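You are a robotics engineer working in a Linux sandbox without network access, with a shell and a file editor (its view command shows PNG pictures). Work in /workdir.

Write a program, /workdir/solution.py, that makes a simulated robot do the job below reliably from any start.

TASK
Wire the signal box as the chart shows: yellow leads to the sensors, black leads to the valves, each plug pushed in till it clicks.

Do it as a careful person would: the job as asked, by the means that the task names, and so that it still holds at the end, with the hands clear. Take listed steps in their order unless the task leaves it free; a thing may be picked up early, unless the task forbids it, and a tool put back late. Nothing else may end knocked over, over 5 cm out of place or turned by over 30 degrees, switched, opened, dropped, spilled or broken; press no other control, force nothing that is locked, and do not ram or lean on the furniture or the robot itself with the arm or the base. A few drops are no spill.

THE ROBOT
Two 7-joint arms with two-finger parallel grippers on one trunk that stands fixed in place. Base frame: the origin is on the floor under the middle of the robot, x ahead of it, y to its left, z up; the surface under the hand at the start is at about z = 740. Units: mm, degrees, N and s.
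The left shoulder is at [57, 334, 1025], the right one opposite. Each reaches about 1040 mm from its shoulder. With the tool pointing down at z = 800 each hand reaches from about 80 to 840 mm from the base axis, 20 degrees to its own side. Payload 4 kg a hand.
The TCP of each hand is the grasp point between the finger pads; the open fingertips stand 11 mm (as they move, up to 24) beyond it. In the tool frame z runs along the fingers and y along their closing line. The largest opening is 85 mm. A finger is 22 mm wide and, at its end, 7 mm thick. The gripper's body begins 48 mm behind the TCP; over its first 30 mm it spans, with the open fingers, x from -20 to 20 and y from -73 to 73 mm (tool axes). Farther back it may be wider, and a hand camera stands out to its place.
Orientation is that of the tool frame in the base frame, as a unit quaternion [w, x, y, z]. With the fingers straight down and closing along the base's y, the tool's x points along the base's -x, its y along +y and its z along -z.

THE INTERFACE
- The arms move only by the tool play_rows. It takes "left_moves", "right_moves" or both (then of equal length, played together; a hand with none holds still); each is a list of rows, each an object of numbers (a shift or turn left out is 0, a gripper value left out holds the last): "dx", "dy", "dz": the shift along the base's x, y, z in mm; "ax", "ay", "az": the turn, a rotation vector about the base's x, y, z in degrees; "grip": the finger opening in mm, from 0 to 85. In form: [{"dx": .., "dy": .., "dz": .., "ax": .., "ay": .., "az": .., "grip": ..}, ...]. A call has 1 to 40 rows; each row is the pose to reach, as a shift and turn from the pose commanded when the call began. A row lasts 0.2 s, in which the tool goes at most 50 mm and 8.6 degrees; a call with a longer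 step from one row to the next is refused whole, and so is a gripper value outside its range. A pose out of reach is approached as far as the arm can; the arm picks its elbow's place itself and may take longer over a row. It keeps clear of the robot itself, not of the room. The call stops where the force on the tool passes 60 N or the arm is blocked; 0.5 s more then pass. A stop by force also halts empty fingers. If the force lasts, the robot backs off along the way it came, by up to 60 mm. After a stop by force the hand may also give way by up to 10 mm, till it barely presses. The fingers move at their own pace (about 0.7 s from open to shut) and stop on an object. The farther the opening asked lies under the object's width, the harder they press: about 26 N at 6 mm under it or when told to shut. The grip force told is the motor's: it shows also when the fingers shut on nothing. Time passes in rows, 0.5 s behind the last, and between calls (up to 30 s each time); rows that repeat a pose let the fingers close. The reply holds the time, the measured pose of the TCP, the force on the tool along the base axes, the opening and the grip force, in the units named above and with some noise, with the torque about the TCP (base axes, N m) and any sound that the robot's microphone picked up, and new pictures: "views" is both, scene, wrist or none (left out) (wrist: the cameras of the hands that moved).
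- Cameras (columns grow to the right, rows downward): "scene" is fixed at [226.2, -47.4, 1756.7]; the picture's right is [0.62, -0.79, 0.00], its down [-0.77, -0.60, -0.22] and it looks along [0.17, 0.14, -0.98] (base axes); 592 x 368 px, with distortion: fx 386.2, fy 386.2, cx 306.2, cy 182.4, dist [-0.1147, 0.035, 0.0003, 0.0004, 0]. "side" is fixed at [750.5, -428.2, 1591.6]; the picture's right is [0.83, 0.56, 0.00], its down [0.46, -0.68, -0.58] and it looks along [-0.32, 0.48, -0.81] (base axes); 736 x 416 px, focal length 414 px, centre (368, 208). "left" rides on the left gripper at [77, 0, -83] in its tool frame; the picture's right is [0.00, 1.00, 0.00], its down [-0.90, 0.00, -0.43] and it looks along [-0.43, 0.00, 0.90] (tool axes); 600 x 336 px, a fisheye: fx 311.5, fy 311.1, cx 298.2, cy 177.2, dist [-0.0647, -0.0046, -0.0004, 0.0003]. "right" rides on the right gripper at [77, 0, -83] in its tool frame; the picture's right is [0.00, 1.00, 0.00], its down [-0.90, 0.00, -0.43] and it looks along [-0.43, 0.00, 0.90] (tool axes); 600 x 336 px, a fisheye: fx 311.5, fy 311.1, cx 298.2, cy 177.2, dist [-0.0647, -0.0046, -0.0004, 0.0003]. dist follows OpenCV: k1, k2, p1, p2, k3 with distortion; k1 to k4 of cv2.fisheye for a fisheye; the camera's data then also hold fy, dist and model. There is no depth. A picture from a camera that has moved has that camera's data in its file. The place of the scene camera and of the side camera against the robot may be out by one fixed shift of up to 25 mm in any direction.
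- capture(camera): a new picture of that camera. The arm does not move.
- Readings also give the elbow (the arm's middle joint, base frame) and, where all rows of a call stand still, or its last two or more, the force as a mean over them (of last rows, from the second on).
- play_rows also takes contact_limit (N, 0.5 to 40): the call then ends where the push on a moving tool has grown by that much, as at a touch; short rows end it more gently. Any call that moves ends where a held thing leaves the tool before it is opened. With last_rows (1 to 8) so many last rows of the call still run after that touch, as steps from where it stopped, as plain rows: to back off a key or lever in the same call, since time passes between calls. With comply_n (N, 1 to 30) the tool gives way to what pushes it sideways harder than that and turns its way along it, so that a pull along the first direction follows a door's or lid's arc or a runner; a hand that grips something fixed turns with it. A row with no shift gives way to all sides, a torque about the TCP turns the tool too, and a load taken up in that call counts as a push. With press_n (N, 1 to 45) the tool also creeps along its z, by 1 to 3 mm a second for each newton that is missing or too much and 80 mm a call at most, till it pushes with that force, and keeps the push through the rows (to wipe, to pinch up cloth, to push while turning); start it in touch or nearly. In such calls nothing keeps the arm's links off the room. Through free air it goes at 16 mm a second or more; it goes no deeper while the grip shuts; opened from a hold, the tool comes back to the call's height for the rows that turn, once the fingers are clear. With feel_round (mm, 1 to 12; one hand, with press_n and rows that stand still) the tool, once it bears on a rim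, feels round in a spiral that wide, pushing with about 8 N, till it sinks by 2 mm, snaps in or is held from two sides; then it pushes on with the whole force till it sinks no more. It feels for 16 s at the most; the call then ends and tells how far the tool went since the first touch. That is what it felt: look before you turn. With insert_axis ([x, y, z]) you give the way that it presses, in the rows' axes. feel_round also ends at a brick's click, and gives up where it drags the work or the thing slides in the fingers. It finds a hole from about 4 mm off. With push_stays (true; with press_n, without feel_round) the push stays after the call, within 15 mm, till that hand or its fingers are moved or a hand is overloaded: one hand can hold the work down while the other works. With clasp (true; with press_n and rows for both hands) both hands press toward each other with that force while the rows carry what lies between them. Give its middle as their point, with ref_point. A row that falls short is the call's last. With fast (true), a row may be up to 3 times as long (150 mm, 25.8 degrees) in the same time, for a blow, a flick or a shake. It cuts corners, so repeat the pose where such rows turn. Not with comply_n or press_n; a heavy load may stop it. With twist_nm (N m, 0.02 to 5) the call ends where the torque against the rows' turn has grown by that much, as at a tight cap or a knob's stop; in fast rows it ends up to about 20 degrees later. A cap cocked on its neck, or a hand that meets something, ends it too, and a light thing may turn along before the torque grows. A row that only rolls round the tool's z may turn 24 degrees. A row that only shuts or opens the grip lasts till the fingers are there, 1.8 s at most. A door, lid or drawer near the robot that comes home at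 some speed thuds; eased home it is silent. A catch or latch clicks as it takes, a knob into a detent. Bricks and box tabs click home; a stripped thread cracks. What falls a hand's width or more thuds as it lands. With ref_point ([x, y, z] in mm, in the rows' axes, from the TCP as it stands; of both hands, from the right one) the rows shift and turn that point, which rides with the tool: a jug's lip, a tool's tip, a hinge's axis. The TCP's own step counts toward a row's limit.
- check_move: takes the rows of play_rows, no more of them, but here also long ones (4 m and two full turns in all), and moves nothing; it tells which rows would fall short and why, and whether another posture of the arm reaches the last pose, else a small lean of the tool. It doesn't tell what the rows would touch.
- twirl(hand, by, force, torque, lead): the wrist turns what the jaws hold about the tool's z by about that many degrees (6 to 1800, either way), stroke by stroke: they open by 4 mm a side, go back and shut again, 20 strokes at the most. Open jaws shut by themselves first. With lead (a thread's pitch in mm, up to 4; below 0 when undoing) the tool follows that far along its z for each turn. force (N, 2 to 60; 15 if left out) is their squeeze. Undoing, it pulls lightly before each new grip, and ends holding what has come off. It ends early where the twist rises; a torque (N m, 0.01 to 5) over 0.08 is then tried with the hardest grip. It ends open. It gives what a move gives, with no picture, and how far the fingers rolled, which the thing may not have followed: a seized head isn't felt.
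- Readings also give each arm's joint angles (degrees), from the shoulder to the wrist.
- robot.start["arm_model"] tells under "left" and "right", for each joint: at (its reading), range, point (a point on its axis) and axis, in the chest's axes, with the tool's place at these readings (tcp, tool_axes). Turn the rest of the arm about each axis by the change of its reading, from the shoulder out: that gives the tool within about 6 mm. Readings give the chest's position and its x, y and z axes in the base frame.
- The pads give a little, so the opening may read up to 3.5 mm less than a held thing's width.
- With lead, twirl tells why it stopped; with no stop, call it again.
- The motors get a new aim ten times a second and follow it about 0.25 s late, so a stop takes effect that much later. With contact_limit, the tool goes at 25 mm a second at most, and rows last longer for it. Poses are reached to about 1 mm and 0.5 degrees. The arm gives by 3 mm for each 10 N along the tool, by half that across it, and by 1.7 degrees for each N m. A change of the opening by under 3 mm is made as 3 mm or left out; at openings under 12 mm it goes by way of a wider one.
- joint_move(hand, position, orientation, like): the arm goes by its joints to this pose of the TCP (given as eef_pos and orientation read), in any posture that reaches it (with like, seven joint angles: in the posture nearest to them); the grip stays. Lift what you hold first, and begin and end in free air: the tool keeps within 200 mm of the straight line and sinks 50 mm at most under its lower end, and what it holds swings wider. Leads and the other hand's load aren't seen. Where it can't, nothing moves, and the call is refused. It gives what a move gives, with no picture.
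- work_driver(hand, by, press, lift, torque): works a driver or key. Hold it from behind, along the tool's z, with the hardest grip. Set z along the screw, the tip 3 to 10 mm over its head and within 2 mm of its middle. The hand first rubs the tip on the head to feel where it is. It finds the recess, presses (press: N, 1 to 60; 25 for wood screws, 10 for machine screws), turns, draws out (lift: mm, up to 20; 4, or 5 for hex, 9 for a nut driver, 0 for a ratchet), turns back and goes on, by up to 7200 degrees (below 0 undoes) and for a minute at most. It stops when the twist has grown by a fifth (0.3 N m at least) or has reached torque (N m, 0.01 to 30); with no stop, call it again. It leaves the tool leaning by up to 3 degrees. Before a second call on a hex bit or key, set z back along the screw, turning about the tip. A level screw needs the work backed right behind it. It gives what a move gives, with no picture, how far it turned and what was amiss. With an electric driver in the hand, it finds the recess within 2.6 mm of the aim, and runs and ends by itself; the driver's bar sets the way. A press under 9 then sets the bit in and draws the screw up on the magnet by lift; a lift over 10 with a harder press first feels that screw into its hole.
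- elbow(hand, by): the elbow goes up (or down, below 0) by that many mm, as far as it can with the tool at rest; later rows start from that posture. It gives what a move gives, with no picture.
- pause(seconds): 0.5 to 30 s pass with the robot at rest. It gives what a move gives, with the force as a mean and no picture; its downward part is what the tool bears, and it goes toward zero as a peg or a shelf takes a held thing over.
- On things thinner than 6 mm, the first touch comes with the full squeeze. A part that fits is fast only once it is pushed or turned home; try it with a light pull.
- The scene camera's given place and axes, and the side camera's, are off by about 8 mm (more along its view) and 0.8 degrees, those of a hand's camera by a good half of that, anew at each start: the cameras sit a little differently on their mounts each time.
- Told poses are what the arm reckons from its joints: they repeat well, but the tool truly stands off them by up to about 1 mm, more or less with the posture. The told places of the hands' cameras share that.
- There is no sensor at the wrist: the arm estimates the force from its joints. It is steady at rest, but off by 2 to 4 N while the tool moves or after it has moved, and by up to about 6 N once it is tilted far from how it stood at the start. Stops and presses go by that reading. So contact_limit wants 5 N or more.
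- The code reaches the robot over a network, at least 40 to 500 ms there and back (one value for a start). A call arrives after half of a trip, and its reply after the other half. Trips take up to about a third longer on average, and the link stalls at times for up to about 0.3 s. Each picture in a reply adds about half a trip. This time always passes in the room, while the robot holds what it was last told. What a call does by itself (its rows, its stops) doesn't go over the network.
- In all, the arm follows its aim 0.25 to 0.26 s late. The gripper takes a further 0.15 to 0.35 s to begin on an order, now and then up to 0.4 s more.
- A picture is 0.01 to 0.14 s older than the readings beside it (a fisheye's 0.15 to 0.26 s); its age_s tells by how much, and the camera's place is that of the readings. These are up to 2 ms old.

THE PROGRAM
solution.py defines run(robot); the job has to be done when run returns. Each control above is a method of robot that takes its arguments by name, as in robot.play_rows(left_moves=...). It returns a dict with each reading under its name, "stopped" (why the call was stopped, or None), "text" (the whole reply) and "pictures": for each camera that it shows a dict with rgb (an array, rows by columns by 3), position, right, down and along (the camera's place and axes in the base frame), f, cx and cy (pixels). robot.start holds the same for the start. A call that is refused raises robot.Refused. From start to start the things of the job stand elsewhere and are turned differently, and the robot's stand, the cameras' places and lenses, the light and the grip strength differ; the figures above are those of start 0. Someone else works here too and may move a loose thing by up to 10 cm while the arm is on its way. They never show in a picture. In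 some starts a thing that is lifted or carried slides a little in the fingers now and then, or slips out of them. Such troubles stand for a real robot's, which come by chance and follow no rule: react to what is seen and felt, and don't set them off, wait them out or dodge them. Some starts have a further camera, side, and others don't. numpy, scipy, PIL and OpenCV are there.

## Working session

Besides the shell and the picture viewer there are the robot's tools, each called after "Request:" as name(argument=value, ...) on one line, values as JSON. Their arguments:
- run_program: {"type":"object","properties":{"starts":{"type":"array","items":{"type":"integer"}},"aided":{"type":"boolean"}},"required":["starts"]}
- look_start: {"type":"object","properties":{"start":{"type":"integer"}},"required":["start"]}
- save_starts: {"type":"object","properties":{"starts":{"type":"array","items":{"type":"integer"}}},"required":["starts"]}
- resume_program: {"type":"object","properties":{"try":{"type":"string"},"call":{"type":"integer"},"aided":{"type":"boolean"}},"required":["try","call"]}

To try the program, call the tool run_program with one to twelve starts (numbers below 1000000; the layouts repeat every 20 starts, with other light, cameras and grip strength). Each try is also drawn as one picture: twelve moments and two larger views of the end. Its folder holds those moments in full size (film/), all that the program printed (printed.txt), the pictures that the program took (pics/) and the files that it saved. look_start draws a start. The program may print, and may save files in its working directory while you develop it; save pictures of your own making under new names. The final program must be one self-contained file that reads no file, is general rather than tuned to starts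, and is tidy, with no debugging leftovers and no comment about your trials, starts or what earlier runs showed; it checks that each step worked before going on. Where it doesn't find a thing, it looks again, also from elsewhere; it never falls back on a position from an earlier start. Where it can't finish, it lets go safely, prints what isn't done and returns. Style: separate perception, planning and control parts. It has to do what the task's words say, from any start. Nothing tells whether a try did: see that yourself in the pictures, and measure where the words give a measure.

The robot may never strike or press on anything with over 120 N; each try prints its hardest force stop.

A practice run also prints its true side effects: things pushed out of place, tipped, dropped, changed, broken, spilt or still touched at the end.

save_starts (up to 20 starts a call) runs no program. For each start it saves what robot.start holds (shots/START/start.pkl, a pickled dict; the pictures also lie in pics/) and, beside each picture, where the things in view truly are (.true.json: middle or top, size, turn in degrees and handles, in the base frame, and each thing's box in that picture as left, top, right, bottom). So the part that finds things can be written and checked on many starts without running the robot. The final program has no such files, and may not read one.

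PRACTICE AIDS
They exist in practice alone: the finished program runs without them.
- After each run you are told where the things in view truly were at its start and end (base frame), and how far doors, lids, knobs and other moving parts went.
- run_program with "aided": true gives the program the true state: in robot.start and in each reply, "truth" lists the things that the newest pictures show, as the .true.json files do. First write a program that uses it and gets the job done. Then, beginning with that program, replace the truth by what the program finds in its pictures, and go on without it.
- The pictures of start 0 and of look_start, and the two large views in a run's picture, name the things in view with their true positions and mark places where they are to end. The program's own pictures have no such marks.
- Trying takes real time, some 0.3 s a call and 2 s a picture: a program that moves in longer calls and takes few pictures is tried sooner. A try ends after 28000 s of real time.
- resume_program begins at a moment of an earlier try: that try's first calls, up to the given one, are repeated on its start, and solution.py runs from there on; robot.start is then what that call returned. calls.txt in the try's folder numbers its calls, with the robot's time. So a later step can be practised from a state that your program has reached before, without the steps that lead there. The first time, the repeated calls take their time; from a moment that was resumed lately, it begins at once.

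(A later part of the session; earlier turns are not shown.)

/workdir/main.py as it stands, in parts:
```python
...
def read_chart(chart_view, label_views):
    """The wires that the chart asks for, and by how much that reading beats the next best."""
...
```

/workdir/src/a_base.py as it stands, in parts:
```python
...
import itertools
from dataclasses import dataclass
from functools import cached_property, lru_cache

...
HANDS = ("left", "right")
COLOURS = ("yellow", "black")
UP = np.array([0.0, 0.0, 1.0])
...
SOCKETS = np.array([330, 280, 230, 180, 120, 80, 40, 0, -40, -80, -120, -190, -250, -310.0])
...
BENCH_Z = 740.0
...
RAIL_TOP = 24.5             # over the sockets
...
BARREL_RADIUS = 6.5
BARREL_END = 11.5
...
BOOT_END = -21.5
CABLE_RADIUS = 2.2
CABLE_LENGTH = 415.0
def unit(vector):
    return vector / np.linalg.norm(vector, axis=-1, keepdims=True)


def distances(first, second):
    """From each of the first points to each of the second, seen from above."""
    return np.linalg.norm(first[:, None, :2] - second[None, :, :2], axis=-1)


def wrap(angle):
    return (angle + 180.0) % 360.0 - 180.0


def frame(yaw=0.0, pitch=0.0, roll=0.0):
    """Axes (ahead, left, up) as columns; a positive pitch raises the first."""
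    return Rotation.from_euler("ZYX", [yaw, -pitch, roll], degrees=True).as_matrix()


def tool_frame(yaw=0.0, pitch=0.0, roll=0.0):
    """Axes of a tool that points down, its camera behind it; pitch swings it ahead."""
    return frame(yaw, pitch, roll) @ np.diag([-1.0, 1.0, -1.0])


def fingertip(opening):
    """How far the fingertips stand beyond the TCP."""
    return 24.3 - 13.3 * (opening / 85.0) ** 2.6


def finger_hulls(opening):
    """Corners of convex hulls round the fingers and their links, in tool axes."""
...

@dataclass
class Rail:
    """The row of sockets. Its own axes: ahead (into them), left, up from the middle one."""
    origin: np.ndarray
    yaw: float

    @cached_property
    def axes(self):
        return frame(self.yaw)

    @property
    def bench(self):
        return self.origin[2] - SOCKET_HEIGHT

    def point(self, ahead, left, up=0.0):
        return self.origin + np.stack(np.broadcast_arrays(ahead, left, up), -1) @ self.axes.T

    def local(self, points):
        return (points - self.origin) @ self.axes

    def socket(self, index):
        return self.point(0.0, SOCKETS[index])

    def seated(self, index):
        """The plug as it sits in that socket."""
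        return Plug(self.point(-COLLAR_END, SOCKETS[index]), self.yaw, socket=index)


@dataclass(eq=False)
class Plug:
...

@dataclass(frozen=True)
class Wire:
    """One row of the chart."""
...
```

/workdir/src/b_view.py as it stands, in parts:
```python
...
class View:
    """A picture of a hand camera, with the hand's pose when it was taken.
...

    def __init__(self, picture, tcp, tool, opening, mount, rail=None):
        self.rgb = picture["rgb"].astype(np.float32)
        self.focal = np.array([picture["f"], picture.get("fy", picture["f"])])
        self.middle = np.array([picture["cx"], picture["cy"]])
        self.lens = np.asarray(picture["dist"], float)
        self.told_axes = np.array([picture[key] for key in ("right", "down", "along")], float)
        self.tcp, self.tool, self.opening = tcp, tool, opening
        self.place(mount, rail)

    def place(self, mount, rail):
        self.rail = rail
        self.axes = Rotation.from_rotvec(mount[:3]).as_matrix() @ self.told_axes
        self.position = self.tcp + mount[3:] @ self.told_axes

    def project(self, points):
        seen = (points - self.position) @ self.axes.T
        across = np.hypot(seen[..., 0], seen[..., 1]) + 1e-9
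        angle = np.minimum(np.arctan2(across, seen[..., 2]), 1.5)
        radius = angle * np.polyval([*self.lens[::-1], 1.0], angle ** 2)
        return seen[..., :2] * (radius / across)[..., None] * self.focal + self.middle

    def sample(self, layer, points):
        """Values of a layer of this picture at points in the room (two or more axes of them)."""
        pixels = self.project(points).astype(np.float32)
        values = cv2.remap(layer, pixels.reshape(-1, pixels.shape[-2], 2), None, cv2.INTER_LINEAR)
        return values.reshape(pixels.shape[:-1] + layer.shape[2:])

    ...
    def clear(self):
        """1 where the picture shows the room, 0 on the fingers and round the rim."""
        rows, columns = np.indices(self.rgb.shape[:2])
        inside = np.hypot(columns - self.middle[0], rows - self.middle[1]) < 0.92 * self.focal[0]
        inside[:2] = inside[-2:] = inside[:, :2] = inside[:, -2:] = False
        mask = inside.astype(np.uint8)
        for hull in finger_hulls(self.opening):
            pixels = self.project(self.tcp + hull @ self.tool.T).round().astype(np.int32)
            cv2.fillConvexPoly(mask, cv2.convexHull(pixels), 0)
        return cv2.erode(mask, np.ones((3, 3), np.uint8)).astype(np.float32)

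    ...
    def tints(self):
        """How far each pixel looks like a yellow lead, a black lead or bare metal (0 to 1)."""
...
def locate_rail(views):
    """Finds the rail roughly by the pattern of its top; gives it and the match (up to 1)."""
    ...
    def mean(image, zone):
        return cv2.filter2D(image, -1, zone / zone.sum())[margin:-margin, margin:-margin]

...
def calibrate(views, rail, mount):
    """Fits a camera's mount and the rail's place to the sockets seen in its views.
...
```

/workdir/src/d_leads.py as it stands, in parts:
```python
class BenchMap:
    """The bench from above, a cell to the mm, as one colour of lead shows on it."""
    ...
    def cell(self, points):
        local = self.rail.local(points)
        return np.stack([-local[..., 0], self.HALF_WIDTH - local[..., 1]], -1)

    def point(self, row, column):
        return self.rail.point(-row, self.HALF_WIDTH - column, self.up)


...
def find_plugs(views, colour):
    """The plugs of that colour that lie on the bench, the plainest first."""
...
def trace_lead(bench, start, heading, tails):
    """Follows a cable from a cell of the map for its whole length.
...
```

```bash
cd /workdir && cat >> src/d_leads.py <<'E'
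def cable_costs(views, colour, plugs):
    """For each two of these plugs, how poorly a cable is seen to join them (about 8 if it is)."""
    costs = np.zeros((len(plugs), len(plugs)))
    common = BenchMap(views, colour, CABLE_RADIUS)
    for index, plug in enumerate(plugs):
        bench, boot, centre = common, plug.point(BOOT_END), plug.centre
        if plug.socket is not None:
            # Its cable starts in the air, so one camera alone has to say where that is seen.
            view = min(views, key=lambda view: np.linalg.norm(view.position - plug.point(-170)))
            bench = BenchMap(views, colour, CABLE_RADIUS, favourite=view)
            boot, centre = (view.shadow(point, view.rail.bench + CABLE_RADIUS) for point in (boot, centre))
        length = CABLE_LENGTH + (boot - plug.point(BOOT_END)) @ plug.axes[:, 0] - 6 * (plug.socket is not None)
        tails = [(bench.cell(other.point(BOOT_END)), bench.heading(other.point(BOOT_END), other.centre), length)
                 for other in plugs]
        costs[index] = [cost for cost, _ in trace_lead(bench, bench.cell(boot), bench.heading(centre, boot), tails)]
    seated = np.array([plug.socket is not None for plug in plugs], bool)
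    costs[:, seated] = np.inf
    return np.minimum(np.minimum(costs, costs.T), 25.0)


def match_leads(views, colour, leads):
    """Finds the unfinished leads again: each is a pair of plugs, or of None if it was never seen.

    A plug that is not found now keeps its last place, with a score of 0.
    """
    seated = [plug for lead in leads for plug in lead if plug and plug.socket is not None]
    plugs = seated + find_plugs(views, colour)[:2 * len(leads) - len(seated) + 2]
    cables = cable_costs(views, colour, plugs)

    def change(old, index):
        if old and old.socket is not None:
            return 0.0 if index is not None and plugs[index] is old else np.inf
        if index is None:
            return 16.0
        new = plugs[index]
        if new.socket is not None:
            return np.inf
        moved = np.linalg.norm((new.centre - old.centre)[:2]) if old else 0.0
        return 20 * max(1.25 - new.score, 0) + 3 * min(moved / 10, 1) + 4 * min(moved / 80, 1)

    def link(lead, first, second):
        if first is None or second is None:
            return 25.0
        if any(lead):
            return cables[first, second]
        gap = np.linalg.norm(plugs[first].centre - plugs[second].centre)
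        turn = abs(wrap(plugs[first].yaw - plugs[second].yaw))
        return cables[first, second] + min(abs(gap - 50) / 10 + turn / 20, 4)     # a bundle's ends lie side by side

    @lru_cache(None)
    def cheapest(done, taken):
        if done == len(leads):
            return 0.0, ()
        lead, best = leads[done], (np.inf, ())
        free = [index for index in range(len(plugs)) if index not in taken]
        for pair in itertools.permutations(free + [None, None], 2):
            cost = link(lead, *pair) + sum(map(change, lead, pair))
            if cost < best[0]:
                rest, pairs = cheapest(done + 1, taken | frozenset(pair) - {None})
                if cost + rest < best[0]:
                    best = cost + rest, (pair,) + pairs
        return best

    return [tuple(plugs[index] if index is not None else old and replace(old, score=0.0)
                  for old, index in zip(lead, pair))
            for lead, pair in zip(leads, cheapest(0, frozenset())[1])]


def outline_probes(plug, view, gap):
    """Pairs of points just inside and outside the coloured part of a plug, as that camera sees it."""
    along = plug.axes[:, 0]
    sight = unit(plug.centre - view.position)
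    across = unit(np.cross(along, sight))
    near = np.cross(along, across)
    rear = -np.sign(sight @ along)
    edge = []       # along, across, toward the camera; then the way out: along, across
    for side in (1, -1):
        edge += [(s, side * BARREL_RADIUS, 0, 0, side) for s in np.linspace(-9.5, 9.5, 8)]
        edge += [(s, side * r, 0, 0, side) for s, r in ((-16, 3.8), (-18, 3.5), (-20, 3.2))]
        edge += [(BARREL_END, side * t, np.sqrt(40 - t * t), 1, 0) for t in (0.6, 1.8, 3.0, 4.2)]
        edge += [(-BARREL_END, side * 5.6, rear * 3.3, -0.8, side * 0.6)]
    edge = np.array(edge)
    middle = plug.centre + edge[:, :3] @ np.array([along, across, near])
    out = gap * edge[:, 3:] @ np.array([along, across])
    return middle - out, middle + out


def fit_plug(views, colour, guess):
    """Fits a lying plug's place and direction to close views of it; its score tells how well (up to 1)."""
    def shifted(values):
        return Plug(guess.point(*values[:3]), guess.yaw + 3 * values[3], guess.pitch + 3 * values[4])

    def contrast(plug, gap):
        return np.mean([np.subtract(*view.sample(view.tints[colour], np.array(outline_probes(plug, view, gap))))
                        for view in views])

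    values = np.zeros(5)
    for gap in (2.5, 1.0):
        values = optimize.minimize(lambda v: 0.001 * (v[2] ** 2 + v[4] ** 2) - contrast(shifted(v), gap), values,
                                   method="Nelder-Mead",
                                   options={"initial_simplex": values + gap * np.eye(6, 5), "xatol": 0.05}).x
    return replace(shifted(values), score=contrast(shifted(values), 1.5))


E
python - <<'E'
s=open('/workdir/src/a_base.py').read()
s=s.replace('import dataclass\n','import dataclass, replace\n')
s=s.replace('''@dataclass(frozen=True)
class Wire:''','''@dataclass
class Pose:
    """A hand's TCP and its tool axes (as columns)."""
    tcp: np.ndarray
    tool: np.ndarray

    def shifted(self, by):
        return Pose(self.tcp + by, self.tool)


@dataclass
class Hold:
    """How a plug sits in a hand: its centre in tool axes, and the tool's pitch against it."""
    centre: np.ndarray
    pitch: float

    def pose(self, plug, roll=0.0):
        """The hand's pose that brings the held plug there, rolled about the plug's axis."""
        tool = frame(plug.yaw, plug.pitch, roll) @ tool_frame(pitch=self.pitch)
        return Pose(plug.centre - tool @ self.centre, tool)

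    def plug(self, pose):
        along = pose.tool @ tool_frame(pitch=self.pitch)[0]
        return Plug(pose.tcp + pose.tool @ self.centre,
                    np.degrees(np.arctan2(along[1], along[0])), np.degrees(np.arcsin(along[2])))


@dataclass(frozen=True)
class Wire:''')
open('/workdir/src/a_base.py','w').write(s)
s=open('/workdir/src/b_view.py').read()
s=s.replace('''    def sample(self, layer, points):''','''    def shadow(self, point, height):
        """The point at that height which this one hides."""
        return point + (point - self.position) * (height - point[2]) / (point[2] - self.position[2])

    def sample(self, layer, points):''').replace('def __init__(self, picture, tcp, tool, opening, mount, rail=None):','def __init__(self, picture, pose, opening, mount, rail=None):').replace('self.tcp, self.tool, self.opening = tcp, tool, opening','self.pose, self.opening = pose, opening').replace('self.position = self.tcp + mount','self.position = self.pose.tcp + mount').replace('self.project(self.tcp + hull @ self.tool.T)','self.project(self.pose.tcp + hull @ self.pose.tool.T)')
open('/workdir/src/b_view.py','w').write(s)
s=open('/workdir/src/d_leads.py').read()
s=s.replace('''    def point(self, row, column):''','''    def heading(self, start, end):
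        """The direction from one point to another among the cells, in radians."""
        return np.arctan2(*(self.cell(end) - self.cell(start))[::-1])

    def point(self, row, column):''')
open('/workdir/src/d_leads.py','w').write(s)
E
cat > src/e_plan.py <<'E'
# =============================================================================
# Planning
# =============================================================================

GRASP_OPENING = 20.0
WRIST_BEHIND_TCP = 310.0


def laid_cable(rail, wire):
    """Roughly where the cable of a finished wire comes to lie."""
    first, second = SOCKETS[list(wire.sockets)]
    turn = np.linspace(0, np.pi, 80)
    depth = (CABLE_LENGTH - 0.55 * abs(first - second)) / 2
    return rail.point(-20 - (depth + 20) * np.sin(turn) ** 0.7, (first + second + (first - second) * np.cos(turn)) / 2)


def choose_step(rail, wires, leads):
    """The next (colour, plug, socket), or None. leads maps each colour to its unfinished leads.

    A lead that is half in comes first. New leads are given their wires, and their turns, so that
    the first plug has a short way and the finished cables cover few of the plugs still to come.
    """
    fresh, taken = [], set()
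    for colour in COLOURS:
        for lead in leads[colour]:
            seated = [plug.socket for plug in lead if plug and plug.socket is not None]
            loose = [plug for plug in lead if plug and plug.socket is None and plug.score > 0]
            taken.update(seated)
            if seated and loose:
                wire = next(wire for wire in wires if seated[0] in wire.sockets)
                return colour, loose[0], next(socket for socket in wire.sockets if socket != seated[0])
            if len(loose) == 2:
                fresh.append((colour, sorted(loose, key=lambda plug: -rail.local(plug.centre)[1])))

    @lru_cache(None)
    def cheapest(waiting, open_wires):
        best = (np.inf if waiting else 0.0, None)
        for index, wire in itertools.product(sorted(waiting), open_wires):
            colour, plugs = fresh[index]
            if colour != wire.colour:
                continue
            ways = [abs(rail.local(plug.centre)[1] - SOCKETS[socket]) for plug, socket in zip(plugs, wire.sockets)]
            cable = laid_cable(rail, wire)
            gaps = [distances(plug.centre[None], cable).min() for other in waiting - {index} for plug in fresh[other][1]]
            cost = (min(ways) / 70) ** 2 + 4 * np.exp(-(np.array(gaps) / 22) ** 2).sum()
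            cost += cheapest(waiting - {index}, tuple(other for other in open_wires if other != wire))[0]
            if cost < best[0]:
                best = cost, (colour, plugs[np.argmin(ways)], wire.sockets[np.argmin(ways)])
        return best

    return cheapest(frozenset(range(len(fresh))), tuple(wire for wire in wires if not taken & set(wire.sockets)))[1]


class Reach:
    """What one arm can do near the rail."""

    def __init__(self, start, hand):
        chest = np.array(start["chest position"]), np.array(start["chest axes"])
        shoulder, elbow, wrist = chest[0] + np.array(start["arm_model"][hand]["point"])[1::2] @ chest[1]
        self.shoulder = shoulder
        self.length = np.linalg.norm(elbow - shoulder) + np.linalg.norm(wrist - elbow)
        self.side = 1 if hand == "left" else -1

    def strain(self, pose, rail, opening):
        """0 for an easy pose, more for a stretched one; infinite out of reach or too near the rail."""
        spare = self.length - np.linalg.norm(pose.tcp - WRIST_BEHIND_TCP * pose.tool[:, 2] - self.shoulder)
        yaw = self.side * np.degrees(np.arctan2(-pose.tool[0, 1], pose.tool[1, 1]))
        corners = rail.local(pose.tcp + np.vstack(finger_hulls(opening)) @ pose.tool.T)
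        room = np.maximum(-corners[:, 0], corners[:, 2] - RAIL_TOP).min()
        if spare < 25 or not -55 < yaw < 150 or room < 1.5:
            return np.inf
        return (max(110 - spare, 0) / 30) ** 2 + (max(5 - room, 0) / 2) ** 2


def choose_roll(reach, rail, hold, socket):
    """The easiest roll of the hand about a held plug for pushing it into a socket: (strain, roll)."""
    return min((reach.strain(hold.pose(rail.seated(socket), roll), rail, GRASP_OPENING) + (roll / 10) ** 2, roll)
               for roll in range(-24, 25, 4))


def grasp_hold(plug, rail, pitch, gap=1.0):
    """The hold in which the fingertips, at that pitch, stay gap over what the plug lies on."""
    lean = np.radians(pitch)
    depth = fingertip(2 * BARREL_RADIUS) + (gap + 11 * abs(np.sin(lean)) - BARREL_RADIUS) / np.cos(lean)
    return Hold(np.array([-1.0, 0.0, depth]), pitch - plug.pitch)


def choose_grasp(reach, rail, plug, socket):
    """The easiest hold in which one arm can both take a plug and push it in: (strain, hold)."""
    options = []
    for pitch in range(-4, 21, 2):
        hold = grasp_hold(plug, rail, pitch)
        strain = reach.strain(hold.pose(plug), rail, GRASP_OPENING) + choose_roll(reach, rail, hold, socket)[0]
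        options.append((strain + (pitch / 6) ** 2, hold))
    return min(options, key=lambda option: option[0])


E
cat > src/f_ctrl.py <<'E'
# =============================================================================
# Control
# =============================================================================

WIDE_OPEN = 85.0
TRAVEL_HEIGHT = 140.0       # of an empty hand's TCP, over the bench


class Trouble(Exception):
    """A step did not work out."""


class Arms:
    """Moves the two hands from pose to pose and keeps what they feel, hear and see."""

    def __init__(self, robot):
        self.robot, self.reading = robot, robot.start
        self.aim = {hand: self.pose(hand) for hand in HANDS}
        self.rail = dict.fromkeys(HANDS)
        self.mount = {}
        self.heard = ""
        for hand in HANDS:
            picture = robot.start["pictures"][hand]
            axes = np.array([picture[key] for key in ("right", "down", "along")])
            self.mount[hand] = np.r_[0.0, 0.0, 0.0, axes @ (picture["position"] - self.aim[hand].tcp)]

    def pose(self, hand):
        w, x, y, z = self.reading[hand + "_orientation"]
        return Pose(np.array(self.reading[hand + "_eef_pos"], float), Rotation.from_quat([x, y, z, w]).as_matrix())

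    def opening(self, hand):
        return self.reading[hand + "_width"]

    def force(self, hand):
        return np.array(self.reading.get(hand + "_mean force", self.reading[hand + "_wrist_force"]), float)

    def view(self, hand):
        return View(self.reading["pictures"][hand], self.pose(hand), self.opening(hand),
                    self.mount[hand], self.rail[hand])

    def play(self, paths, grip=None, step=40.0, rest=0, **options):
        """Takes each hand through its poses, then rests some rows; tells whether it was not stopped."""
        tracks = {}
        for hand, poses in paths.items():
            track = [self.aim[hand]]
            for goal in poses:
                start = track[-1]
                turn = Rotation.from_matrix(goal.tool @ start.tool.T).as_rotvec(degrees=True)
                count = int(max(np.linalg.norm(goal.tcp - start.tcp) / step, np.linalg.norm(turn) / 7)) + 1
                track += [Pose(start.tcp + (goal.tcp - start.tcp) * part,
                               Rotation.from_rotvec(turn * part, degrees=True).as_matrix() @ start.tool)
                          for part in np.arange(1, count + 1) / count]
            tracks[hand] = track[1:]
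        length = max(map(len, tracks.values())) + rest
        for first in range(0, length, 40):
            moves, last = {}, min(first + 40, length)
            for hand, track in tracks.items():
                poses = [track[min(index, len(track) - 1)] for index in range(first, last)]
                moves[hand + "_moves"] = [self.row(hand, pose, grip) for pose in poses]
                self.aim[hand] = poses[-1]
            self.reading = self.robot.play_rows(**moves, **(options if last == length else {**options, "views": "none"}))
            self.heard += str(self.reading.get("heard") or "")
            if self.reading["stopped"]:
                self.aim.update({hand: self.pose(hand) for hand in tracks})
                return False
        return True

    def row(self, hand, pose, grip):
        turn = Rotation.from_matrix(pose.tool @ self.aim[hand].tool.T).as_rotvec(degrees=True)
        row = dict(zip(("dx", "dy", "dz", "ax", "ay", "az"), map(float, [*(pose.tcp - self.aim[hand].tcp), *turn])))
        return row if grip is None else {**row, "grip": float(grip)}

    def go(self, paths, grip=None, step=40.0, look=False):
        """Like play, through free air: makes sure that the hands arrive. Gives their views if asked."""
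        for _ in range(3):
            self.play(paths, grip, step, rest=2 if look else 0, views="wrist" if look else "none")
            astray = [hand for hand, poses in paths.items() if np.linalg.norm(self.pose(hand).tcp - poses[-1].tcp) > 3]
            if not astray:
                return {hand: self.view(hand) for hand in paths} if look else None
            self.aim.update({hand: self.pose(hand) for hand in astray})
            paths = {hand: poses[-1:] for hand, poses in paths.items()}
        raise Trouble(f"the {astray[0]} hand does not get where it is sent")

    def over(self, hand, goal, height=BENCH_Z + TRAVEL_HEIGHT):
        """The path to a pose that first rises to that height, crosses, and then sinks."""
        start = self.aim[hand]
        if np.linalg.norm(goal.tcp[:2] - start.tcp[:2]) < 1:
            return [goal]
        return [pose.shifted(UP * (height - pose.tcp[2])) for pose in (start, goal) if pose.tcp[2] < height
                ] + [goal] if start.tcp[2] < height or goal.tcp[2] < height else [goal]

    def look(self, goals):
        return self.go({hand: self.over(hand, goal) for hand, goal in goals.items()}, WIDE_OPEN, look=True)

    def park(self, hand):
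        goal = Pose(np.array([420.0, 480.0 if hand == "left" else -480.0, 1080.0]), tool_frame())
        if np.linalg.norm(self.aim[hand].tcp - goal.tcp) > 5:
            self.go({hand: self.over(hand, goal)})


class Job:
    """Wires the box, one plug at a time."""

    # Hand poses as (ahead, left, up, yaw, pitch, roll) in the rail's axes; the right hand's are mirrored.
    SOCKET_VIEWS = ((-70, 250, 58, 0, 25, 0), (-50, 250, 38, 0, 12, -20), (-50, 150, 33, 25, 8, 0),
                    (-60, 150, 88, 0, 45, 0), (-70, 60, 58, -25, 25, 0), (-50, 60, 38, 0, 15, -20),
                    (-35, 120, 18, 0, 15, 0))
    LABEL_VIEWS = ((-25, 60, 100, 0, 20, 0), (-25, 255, 100, 0, 20, 0))
    CHART_VIEW = (-20, 0, 258, 0, 47, 0)

    def __init__(self, robot):
        self.arms = Arms(robot)
        self.reach = {hand: Reach(robot.start, hand) for hand in HANDS}
        self.wires = []
        self.leads = {colour: [] for colour in COLOURS}

    def viewpoint(self, hand, place):
        ahead, left, up, yaw, pitch, roll = place
        rail, side = self.arms.rail[hand], self.reach[hand].side
        return Pose(rail.point(ahead, side * left, up), tool_frame(rail.yaw + side * yaw, pitch, side * roll))

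    def prepare(self):
        """Finds the rail, calibrates both cameras on it and reads the chart."""
        arms = self.arms
        rail, match = locate_rail([arms.view(hand) for hand in HANDS])
        labels, charts = [], []
        for hand, other in (HANDS, HANDS[::-1]):
            arms.park(other)
            arms.rail[hand] = rail
            views = [arms.look({hand: self.viewpoint(hand, place)})[hand]
                     for place in self.SOCKET_VIEWS + self.LABEL_VIEWS]
            arms.rail[hand], arms.mount[hand], agreeing = calibrate(views, rail, arms.mount[hand])
            log(hand, match, agreeing, arms.rail[hand].origin, arms.rail[hand].yaw)
            labels += views[len(self.SOCKET_VIEWS):]
            charts.append(arms.look({hand: self.viewpoint(hand, self.CHART_VIEW)})[hand])
        readings = [read_chart(chart, labels) for chart in charts]
        log([([w.sockets for w in ws], m) for ws, m in readings])
        self.wires = max(readings, key=lambda reading: reading[1])[0]
        for wire in self.wires:
            self.leads[wire.colour].append((None, None))

    def unfinished(self, colour):
        return [lead for lead in self.leads[colour] if not all(plug and plug.socket is not None for plug in lead)]

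    def survey(self):
        """Looks over the whole bench and finds the unfinished leads again."""
        views = []
        for ahead, left, right in ((-112, 270, 90), (-112, 90, 270), (-300, 90, 270), (-300, 270, 90)):
            views += self.arms.look({hand: self.viewpoint(hand, (ahead, out, 150, 0, 8, 0))
                                     for hand, out in zip(HANDS, (left, right))}).values()
        for colour in COLOURS:
            open_leads = self.unfinished(colour)
            if open_leads:
                finished = [lead for lead in self.leads[colour] if lead not in open_leads]
                self.leads[colour] = finished + match_leads(views, colour, open_leads)
        note("survey", views=views, leads={c: list(l) for c, l in self.leads.items()})

    def update(self, colour, old, new):
        self.leads[colour] = [tuple(new if plug is old else plug for plug in lead) for lead in self.leads[colour]]

    def pick_up(self, hand, colour, plug, socket):
        arms, rail = self.arms, self.arms.rail[hand]
        hold = choose_grasp(self.reach[hand], rail, plug, socket)[1]
        hover = Hold(hold.centre, hold.pitch + 4).pose(plug).shifted(85 * UP)
        views = [arms.go({hand: arms.over(hand, hover.shifted(side * plug.axes[:, 1]), hover.tcp[2])},
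                         WIDE_OPEN, look=True)[hand] for side in (45, -45)]
        seen = fit_plug(views, colour, plug)
        note("close", views=views, colour=colour, guess=plug, seen=seen)
        if seen.score < 0.4:
            raise Trouble("the plug is not where it was")
        strain, hold = choose_grasp(self.reach[hand], rail, seen, socket)
        grasp = hold.pose(seen)
        arms.go({hand: [grasp.shifted(85 * UP), grasp.shifted(55 * UP)]}, GRASP_OPENING)
        arms.play({hand: [grasp.shifted(10 * UP)]}, step=15)
        before = arms.force(hand)
        arms.play({hand: [grasp]}, step=4, rest=2)
        log("down", arms.pose(hand).tcp - grasp.tcp, arms.force(hand) - before, "pitch", hold.pitch, strain)
        arms.play({hand: [grasp]}, 0, rest=6, views="wrist")
        note("gripped", views=[arms.view(hand)], colour=colour, hold=hold)
        log("width", arms.opening(hand))
        if not 10 < arms.opening(hand) < 14.5:
            arms.play({hand: [grasp]}, GRASP_OPENING + 4, rest=4)
            arms.play({hand: [grasp.shifted(60 * UP)]}, step=15)
            raise Trouble("the fingers did not close on the barrel")
        pose = arms.pose(hand)
        centre = (seen.centre - pose.tcp) @ pose.tool * [1, 0, 1]
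        return Hold(centre, hold.pitch)

    def push_in(self, hand, colour, hold, socket):
        arms, rail = self.arms, self.arms.rail[hand]
        roll = choose_roll(self.reach[hand], rail, hold, socket)[1]
        home, ahead = hold.pose(rail.seated(socket), roll), rail.axes[:, 0]
        before = home.shifted(-18 * ahead)
        way = np.linalg.norm(before.tcp - arms.aim[hand].tcp)
        path = arms.over(hand, before, home.tcp[2] + np.clip(0.4 * way, 35, 90))
        view = arms.go({hand: path}, step=20, look=True)[hand]
        note("before", views=[view], colour=colour, hold=hold, socket=socket)
        for left, up in ((0, 0), (0, 2), (0, -2), (2, 0), (-2, 0)):
            aim = home.shifted(rail.axes @ [0, left, up])
            arms.play({hand: [aim.shifted(-14 * ahead)]}, step=3, rest=2)
            idle, arms.heard = arms.force(hand), ""
            for over in range(0, 15, 2):
                arms.play({hand: [aim.shifted(over * ahead)]}, step=2.5, rest=2)
                push = (idle - arms.force(hand)) @ ahead
                short = (home.tcp - arms.pose(hand).tcp) @ ahead
                if arms.heard or abs(push) > 19:
                    break
            log("push", socket, (left, up), "roll", roll, "over", over, "short", short, "force", push, arms.heard)
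            if "snap" in arms.heard:
                arms.play({hand: [aim.shifted(-short * ahead)]}, step=2.5, rest=1)
                return True
        arms.play({hand: [before]}, step=3)
        return False

    def let_go(self, hand):
        arms = self.arms
        arms.play({hand: [arms.aim[hand]]}, GRASP_OPENING + 4, rest=4)
        arms.play({hand: [arms.aim[hand].shifted(50 * UP)]}, step=15)

    def plug_in(self, colour, plug, socket):
        arms = self.arms
        hand = min(HANDS, key=lambda hand: choose_grasp(self.reach[hand], arms.rail[hand], plug, socket)[0]
                   + abs(plug.centre[1] - self.reach[hand].shoulder[1]) / 1000)
        log("STEP", colour, arms.rail[hand].local(plug.centre), plug.yaw, plug.score, "to", socket, hand)
        arms.park(HANDS[hand == "left"])
        hold = self.pick_up(hand, colour, plug, socket)
        grasp = arms.aim[hand]
        if self.push_in(hand, colour, hold, socket):
            self.update(colour, plug, arms.rail[hand].seated(socket))
        else:
            arms.go({hand: arms.over(hand, grasp.shifted(UP), grasp.tcp[2] + 70)}, step=20)
        self.let_go(hand)

    def do(self):
        self.prepare()
        for _ in range(20):
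            self.survey()
            finished = {plug.socket for colour in COLOURS for lead in self.leads[colour]
                        if lead not in self.unfinished(colour) for plug in lead}
            step = choose_step(self.arms.rail["left"], [wire for wire in self.wires if wire.sockets[0] not in finished],
                               {colour: self.unfinished(colour) for colour in COLOURS})
            if step is None:
                break
            try:
                self.plug_in(*step)
            except Trouble as trouble:
                log("TROUBLE", trouble)
        for hand in HANDS:
            self.arms.park(hand)


def run(robot):
    Job(robot).do()
E
cat > src/z_dev.py <<'E'


# ---- development only ----
import pickle, traceback, os
_LOG = []; _CALLS = []; _NOTES = []
def _fmt(x):
    if isinstance(x, np.ndarray): return "[" + " ".join("%.1f" % v for v in x.ravel()) + "]"
    if isinstance(x, (float, np.floating)): return "%.2f" % x
    return str(x)
def log(*a): _LOG.append("%3d " % len(_CALLS) + " ".join(map(_fmt, a))); open("log.txt", "a").write(_LOG[-1] + "\n")
def _plain(x):
    if isinstance(x, View):
        return dict(kind="View", png=cv2.imencode(".png", x.rgb.astype(np.uint8))[1], focal=x.focal, middle=x.middle, lens=x.lens, told_axes=x.told_axes,
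                    pose=_plain(x.pose), opening=x.opening, axes=x.axes, position=x.position, rail=_plain(x.rail))
    if hasattr(x, "__dataclass_fields__"): return dict(kind=type(x).__name__, **{k: _plain(getattr(x, k)) for k in x.__dataclass_fields__})
    if isinstance(x, dict): return {k: _plain(v) for k, v in x.items()}
    if isinstance(x, (list, tuple)): return type(x)(_plain(v) for v in x)
    return x
def note(tag, **k):
    with open("notes.pkl", "ab") as f: pickle.dump(dict(tag=tag, call=len(_CALLS), truths=[c.get("truth") for c in _CALLS[-4:]], **_plain(k)), f)
class _Rec:
    def __init__(s, r): s.r = r; s.start = r.start; s.Refused = r.Refused
    def __getattr__(s, n):
        def f(**k):
            out = getattr(s.r, n)(**k)
            _CALLS.append({a: b for a, b in out.items() if a not in ("pictures", "arm_model")}); _CALLS[-1]["args"] = k
            if out.get("stopped"): log("stopped", out["stopped"])
            if out.get("heard") and "snap" not in str(out["heard"]): log("HEARD", out["heard"])
            return out
        return f
_run = run
def run(robot):
    try: _run(_Rec(robot))
    except Exception: log(traceback.format_exc()); print(traceback.format_exc()[-600:])
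    pickle.dump(_CALLS, open("calls.pkl", "wb"))
    print("time", _CALLS[-1].get("time"), "snaps", sum("snap" in l for l in _LOG), "troubles", sum("TROUBLE" in l for l in _LOG))
E
cat > build.sh <<'E'
cd /workdir && cat src/[a-y]_*.py src/z_dev.py > solution.py && python -c "import solution"
E
sh build.sh
```

```text
(no output)
```

Request:
run_program(starts=[0,4,9], aided=true)

```text
start 0: the program ran to its end; ended at 1118 s after 369 calls; force stops 2, the hardest at 72 N; side effects: none; picture: runs/008_start0/film.png
truly, at the start (base frame, mm): yellow lead middle [346.0, 329.0, 743.0]; yellow plug middle [472.0, 330.0, 746.0], turned -101.0 degrees; yellow plug middle [463.0, 281.0, 746.0], turned -101.0 degrees; yellow lead middle [424.0, 228.0, 743.0]; yellow plug middle [549.0, 242.0, 746.0], turned -95.0 degrees; yellow plug middle [545.0, 193.0, 746.0], turned -95.0 degrees; yellow lead middle [349.0, 58.0, 743.0]; yellow plug middle [455.0, 126.0, 746.0], turned -69.0 degrees; yellow plug middle [473.0, 79.0, 746.0], turned -69.0 degrees; yellow lead middle [418.0, -35.0, 743.0]; yellow plug middle [541.0, -4.0, 746.0], turned -87.0 degrees; yellow plug middle [543.0, -54.0, 746.0], turned -87.0 degrees; black lead middle [383.0, -128.0, 743.0]; black plug middle [507.0, -102.0, 746.0], turned -90.0 degrees; black plug middle [507.0, -152.0, 746.0], turned -90.0 degrees; black lead middle [361.0, -195.0, 744.0]
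truly, at the end (base frame, mm): yellow lead middle [461.0, 195.0, 763.0]; yellow plug middle [567.0, 320.0, 782.0], turned -90.0 degrees; yellow plug middle [567.0, 70.0, 782.0], turned -90.0 degrees; yellow lead middle [446.0, 22.0, 754.0]; yellow plug middle [567.0, 8.0, 746.0], turned -91.0 degrees; yellow plug middle [566.0, 30.0, 781.0], turned -89.0 degrees; yellow lead middle [446.0, 163.0, 761.0]; yellow plug middle [567.0, 220.0, 782.0], turned -90.0 degrees; yellow plug middle [567.0, 110.0, 782.0], turned -90.0 degrees; yellow lead middle [463.0, 141.0, 769.0]; yellow plug middle [552.0, -20.0, 750.0], turned 43.0 degrees; yellow plug middle [566.0, 270.0, 782.0], turned 90.0 degrees; black lead middle [383.0, -128.0, 743.0]; black plug middle [507.0, -102.0, 746.0], turned -90.0 degrees; black plug middle [507.0, -152.0, 746.0], turned -90.0 degrees; black lead middle [381.0, -240.0, 744.0]
Traceback (most recent call last):
  File "solution.py", line 1041, in run
    try: _run(_Rec(robot))
         ~~~~^^^^^^^^^^^^^
  File "solution.py", line 1008, in run
    Job(robot).do()
    ~~~~~~~~~~~~~^^
  File "solution.py", line 1004, in do
    self.arms.park(hand)
    ~~~~~~~~~~~~~~^^^^^^
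  File "solution.py", line 853, in park
    self.go({hand: self.over(hand, goal)})
    ~~~~~~~^^^^^^^^^^^^^^^^^^^^^^^^^^^^^^^
  File "solution.py", line 837, in go
    raise Trouble(f"the {astray[0]} hand does not get where it is sent")
<run_path>.Trouble: the right hand does not get where it is sent

time 1117.6 snaps 9 troubles 11

start 4: the program ran to its end; ended at 1181 s after 269 calls; force stops 0; side effects: none; picture: runs/008_start4/film.png
truly, at the start (base frame, mm): yellow lead middle [539.0, 344.0, 743.0]; yellow plug middle [659.0, 303.0, 746.0], turned -120.0 degrees; yellow plug middle [633.0, 260.0, 746.0], turned -120.0 degrees; yellow lead middle [521.0, 91.0, 744.0]; yellow plug middle [611.0, 179.0, 746.0], turned -58.0 degrees; yellow plug middle [636.0, 141.0, 747.0], turned -59.0 degrees; yellow lead middle [561.0, 109.0, 746.0]; yellow plug middle [677.0, 101.0, 747.0], turned 97.0 degrees; yellow plug middle [675.0, 56.0, 746.0], turned 60.0 degrees; yellow lead middle [547.0, -77.0, 743.0]; yellow plug middle [658.0, -15.0, 746.0], turned -72.0 degrees; yellow plug middle [673.0, -63.0, 746.0], turned -72.0 degrees; black lead middle [551.0, -202.0, 744.0]; black plug middle [643.0, -106.0, 746.0], turned -54.0 degrees; black plug middle [661.0, -156.0, 746.0], turned -51.0 degrees; black lead middle [474.0, -305.0, 744.0]
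truly, at the end (base frame, mm): yellow lead middle [539.0, 344.0, 743.0]; yellow plug middle [659.0, 303.0, 746.0], turned -120.0 degrees; yellow plug middle [633.0, 260.0, 746.0], turned -120.0 degrees; yellow lead middle [596.0, 119.0, 758.0]; yellow plug middle [715.0, 170.0, 781.0], turned -92.0 degrees; yellow plug middle [716.0, 60.0, 781.0], turned -90.0 degrees; yellow lead middle [576.0, 73.0, 747.0]; yellow plug middle [693.0, 85.0, 747.0], turned 104.0 degrees; yellow plug middle [694.0, 28.0, 747.0], turned 66.0 degrees; yellow lead middle [547.0, -77.0, 743.0]; yellow plug middle [658.0, -15.0, 746.0], turned -72.0 degrees; yellow plug middle [673.0, -63.0, 746.0], turned -72.0 degrees; black lead middle [601.0, -184.0, 757.0]; black plug middle [717.0, -140.0, 782.0], turned -90.0 degrees; black plug middle [703.0, -132.0, 747.0], turned -47.0 degrees; black lead middle [598.0, -258.0, 763.0]
time 1180.9 snaps 5 troubles 14

start 9: the program ran to its end; ended at 1444 s after 538 calls; force stops 0; side effects: none; picture: runs/008_start9/film.png
truly, at the start (base frame, mm): yellow lead middle [523.0, 266.0, 743.0]; yellow plug middle [650.0, 264.0, 746.0], turned -102.0 degrees; yellow plug middle [639.0, 216.0, 746.0], turned -102.0 degrees; yellow lead middle [514.0, 100.0, 743.0]; yellow plug middle [633.0, 142.0, 746.0], turned -82.0 degrees; yellow plug middle [641.0, 93.0, 746.0], turned -82.0 degrees; yellow lead middle [510.0, -53.0, 743.0]; yellow plug middle [613.0, 10.0, 746.0], turned -76.0 degrees; yellow plug middle [640.0, -34.0, 746.0], turned -69.0 degrees; yellow lead middle [454.0, -83.0, 745.0]; yellow plug middle [583.0, -103.0, 747.0], turned -105.0 degrees; yellow plug middle [558.0, -144.0, 746.0], turned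 -104.0 degrees; black lead middle [431.0, -199.0, 743.0]; black plug middle [557.0, -182.0, 746.0], turned -94.0 degrees; black plug middle [553.0, -232.0, 746.0], turned -94.0 degrees; black lead middle [525.0, -241.0, 744.0]
truly, at the end (base frame, mm): yellow lead middle [559.0, 98.0, 766.0]; yellow plug middle [667.0, 220.0, 782.0], turned -89.0 degrees; yellow plug middle [666.0, -29.0, 781.0], turned -94.0 degrees; yellow lead middle [545.0, 69.0, 758.0]; yellow plug middle [666.0, 121.0, 781.0], turned -92.0 degrees; yellow plug middle [666.0, 11.0, 781.0], turned -93.0 degrees; yellow lead middle [549.0, 18.0, 760.0]; yellow plug middle [666.0, 71.0, 781.0], turned -92.0 degrees; yellow plug middle [665.0, -69.0, 781.0], turned -94.0 degrees; yellow lead middle [561.0, 42.0, 760.0]; yellow plug middle [667.0, -95.0, 746.0], turned 60.0 degrees; yellow plug middle [667.0, 170.0, 782.0], turned 91.0 degrees; black lead middle [558.0, -292.0, 752.0]; black plug middle [667.0, -230.0, 781.0], turned -90.0 degrees; black plug middle [652.0, -390.0, 747.0], turned -137.0 degrees; black lead middle [536.0, -247.0, 748.0]
time 1443.7 snaps 11 troubles 6
```

```bash
cd /workdir; wc -l src/*.py | tail -8; cut -c1-170 runs/008_start0/log.txt | head -90
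```

```text
  160 src/a_base.py
  196 src/b_view.py
   89 src/c_chart.py
  213 src/d_leads.py
   97 src/e_plan.py
  253 src/f_ctrl.py
   36 src/z_dev.py
 1044 total
 10 left 0.85 67 [580.5 -9.6 782.4] 0.02
 21 right 0.85 62 [581.1 -10.5 782.1] -0.05
 22 [([(0, 5), (1, 7), (2, 4), (3, 6), (9, 11), (10, 12), (8, 13)], np.float32(0.37038326)), ([(0, 5), (1, 7), (2, 4), (3, 6), (9, 11), (10, 12), (8, 13)], np.float32(0.3
 26 STEP yellow [-31.0 253.0 -35.5] 0.02 1.21 to 3 left
 32 down [-0.5 -0.3 -0.1] [-2.6 2.1 2.9] pitch -1.26 0.00
 33 width 12.80
 39 push 3 (0, 0) roll 0 over 6 short -0.90 force 11.35 snap
 46 STEP yellow [-18.8 194.9 -35.2] 20.02 1.13 to 6 right
 52 HEARD pop
 52 down [-0.1 0.1 0.2] [3.3 -0.5 -12.3] pitch 17.01 10.08
 53 width 12.80
 61 push 6 (0, 0) roll 0 over 10 short 4.15 force 21.00 
 67 push 6 (0, 2) roll 0 over 8 short -0.45 force 12.32 snap
 74 STEP yellow [-107.0 88.0 -35.5] 20.02 1.67 to 4 left
 80 down [0.4 -0.5 -0.3] [0.9 1.6 -0.2] pitch -1.47 0.00
 81 width 12.80
 87 push 4 (0, 0) roll 0 over 6 short -0.21 force 11.00 snap
 94 STEP yellow [-69.0 195.0 -35.5] 30.02 1.56 to 2 left
100 down [-0.4 -0.0 -0.4] [0.3 0.6 0.1] pitch -1.17 0.00
101 width 12.80
107 push 2 (0, 0) roll 0 over 6 short -1.11 force 12.55 snap
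114 STEP yellow [-110.0 340.0 -35.5] -9.98 1.70 to 0 left
120 down [-0.5 -0.6 0.2] [2.0 -0.2 1.1] pitch -0.35 0.00
121 width 12.80
127 push 0 (0, 0) roll 0 over 6 short -0.44 force 13.66 snap
134 STEP yellow [-109.0 176.0 -35.5] -49.98 1.63 to 5 left
140 down [-0.1 -0.4 0.1] [-2.1 -3.0 2.2] pitch -1.47 0.00
141 width 12.80
146 push 5 (0, 0) roll 0 over 4 short -0.35 force 11.37 snap
153 STEP yellow [-37.5 -43.1 -35.2] 0.02 1.38 to 7 right
159 down [-0.4 0.6 -0.1] [-0.5 -0.2 0.4] pitch -1.22 0.00
160 width 12.80
166 push 7 (0, 0) roll 0 over 6 short 0.20 force 13.36 snap
173 STEP yellow [-32.0 7.0 -35.5] -9.98 0.99 to 1 left
179 down [0.4 -2.9 7.1] [0.2 -0.2 10.6] pitch 2.19 0.00
180 width 10.40
181 HEARD pop
183 TROUBLE the left hand does not get where it is sent
188 STEP yellow [-61.0 301.0 -35.5] 50.02 1.61 to 1 left
194 down [0.0 -0.1 0.1] [2.6 1.8 -0.4] pitch -0.44 0.00
195 width 12.80
200 push 1 (0, 0) roll 0 over 4 short 0.10 force 6.48 snap
207 STEP black [-172.2 -316.3 -35.2] -39.98 1.56 to 13 right
213 down [0.4 0.5 0.4] [-1.3 -1.2 1.4] pitch -0.58 0.00
214 width 12.80
220 push 13 (0, 0) roll 0 over 6 short -0.74 force 11.35 snap
227 STEP black [-87.3 -222.2 -35.2] 10.02 1.35 to 8 right
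232 stopped stopped in row 4 (right hand): the force on the tool passed its limit at 60 N (the readings are from after the stop); the commanded pose is now the measured o
233 down [1.9 -0.1 5.3] [-1.8 0.5 10.6] pitch -2.02 0.00
234 width 10.40
235 stopped stopped in row 3 (right hand): the held thing left the tool; the commanded pose is now the measured one
245 push 8 (0, 0) roll 0 over 14 short -4.65 force 18.94 
254 push 8 (0, 2) roll 0 over 14 short -4.65 force 19.99 
263 push 8 (0, -2) roll 0 over 14 short -4.35 force 16.85 
272 push 8 (2, 0) roll 0 over 14 short -4.55 force 18.28 
281 push 8 (-2, 0) roll 0 over 14 short -4.46 force 18.99 
285 stopped stopped in row 1 (right hand): the force on the tool passed its limit at 72 N (the readings are from after the stop); the commanded pose is now the measured o
285 TROUBLE the right hand does not get where it is sent
289 STEP black [-84.3 -221.2 -35.2] 10.02 1.48 to 8 right
294 TROUBLE the right hand does not get where it is sent
298 STEP black [-85.3 -221.2 -35.2] 10.02 1.51 to 8 right
303 TROUBLE the right hand does not get where it is sent
307 STEP black [-84.3 -221.2 -35.2] 10.02 1.47 to 8 right
312 TROUBLE the right hand does not get where it is sent
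316 STEP black [-84.3 -221.2 -35.2] 10.02 1.47 to 8 right
321 TROUBLE the right hand does not get where it is sent
325 STEP black [-84.3 -221.2 -35.2] 10.02 1.50 to 8 right
330 TROUBLE the right hand does not get where it is sent
334 STEP black [-84.3 -221.2 -35.2] 10.02 1.49 to 8 right
339 TROUBLE the right hand does not get where it is sent
343 STEP black [-84.3 -221.2 -35.2] 10.02 1.45 to 8 right
348 TROUBLE the right hand does not get where it is sent
352 STEP black [-84.3 -221.2 -35.2] 10.02 1.47 to 8 right
357 TROUBLE the right hand does not get where it is sent
361 STEP black [-84.3 -221.2 -35.2] 10.02 1.51 to 8 right
366 TROUBLE the right hand does not get where it is sent
369 Traceback (most recent call last):
  File "solution.py", line 1041, in run
    try: _run(_Rec(robot))
         ~~~~^^^^^^^^^^^^^
  File "solution.py", line 1008, in run
    Job(robot).do()
    ~~~~~~~~~~~~~^^
  File "solution.py", line 1004, in do
    self.arms.park(hand)
    ~~~~~~~~~~~~~~^^^^^^
  File "solution.py", line 853, in park
    self.go({hand: self.over(hand, goal)})
    ~~~~~~~^^^^^^^^^^^^^^^^^^^^^^^^^^^^^^^
  File "solution.py", line 837, in go
```

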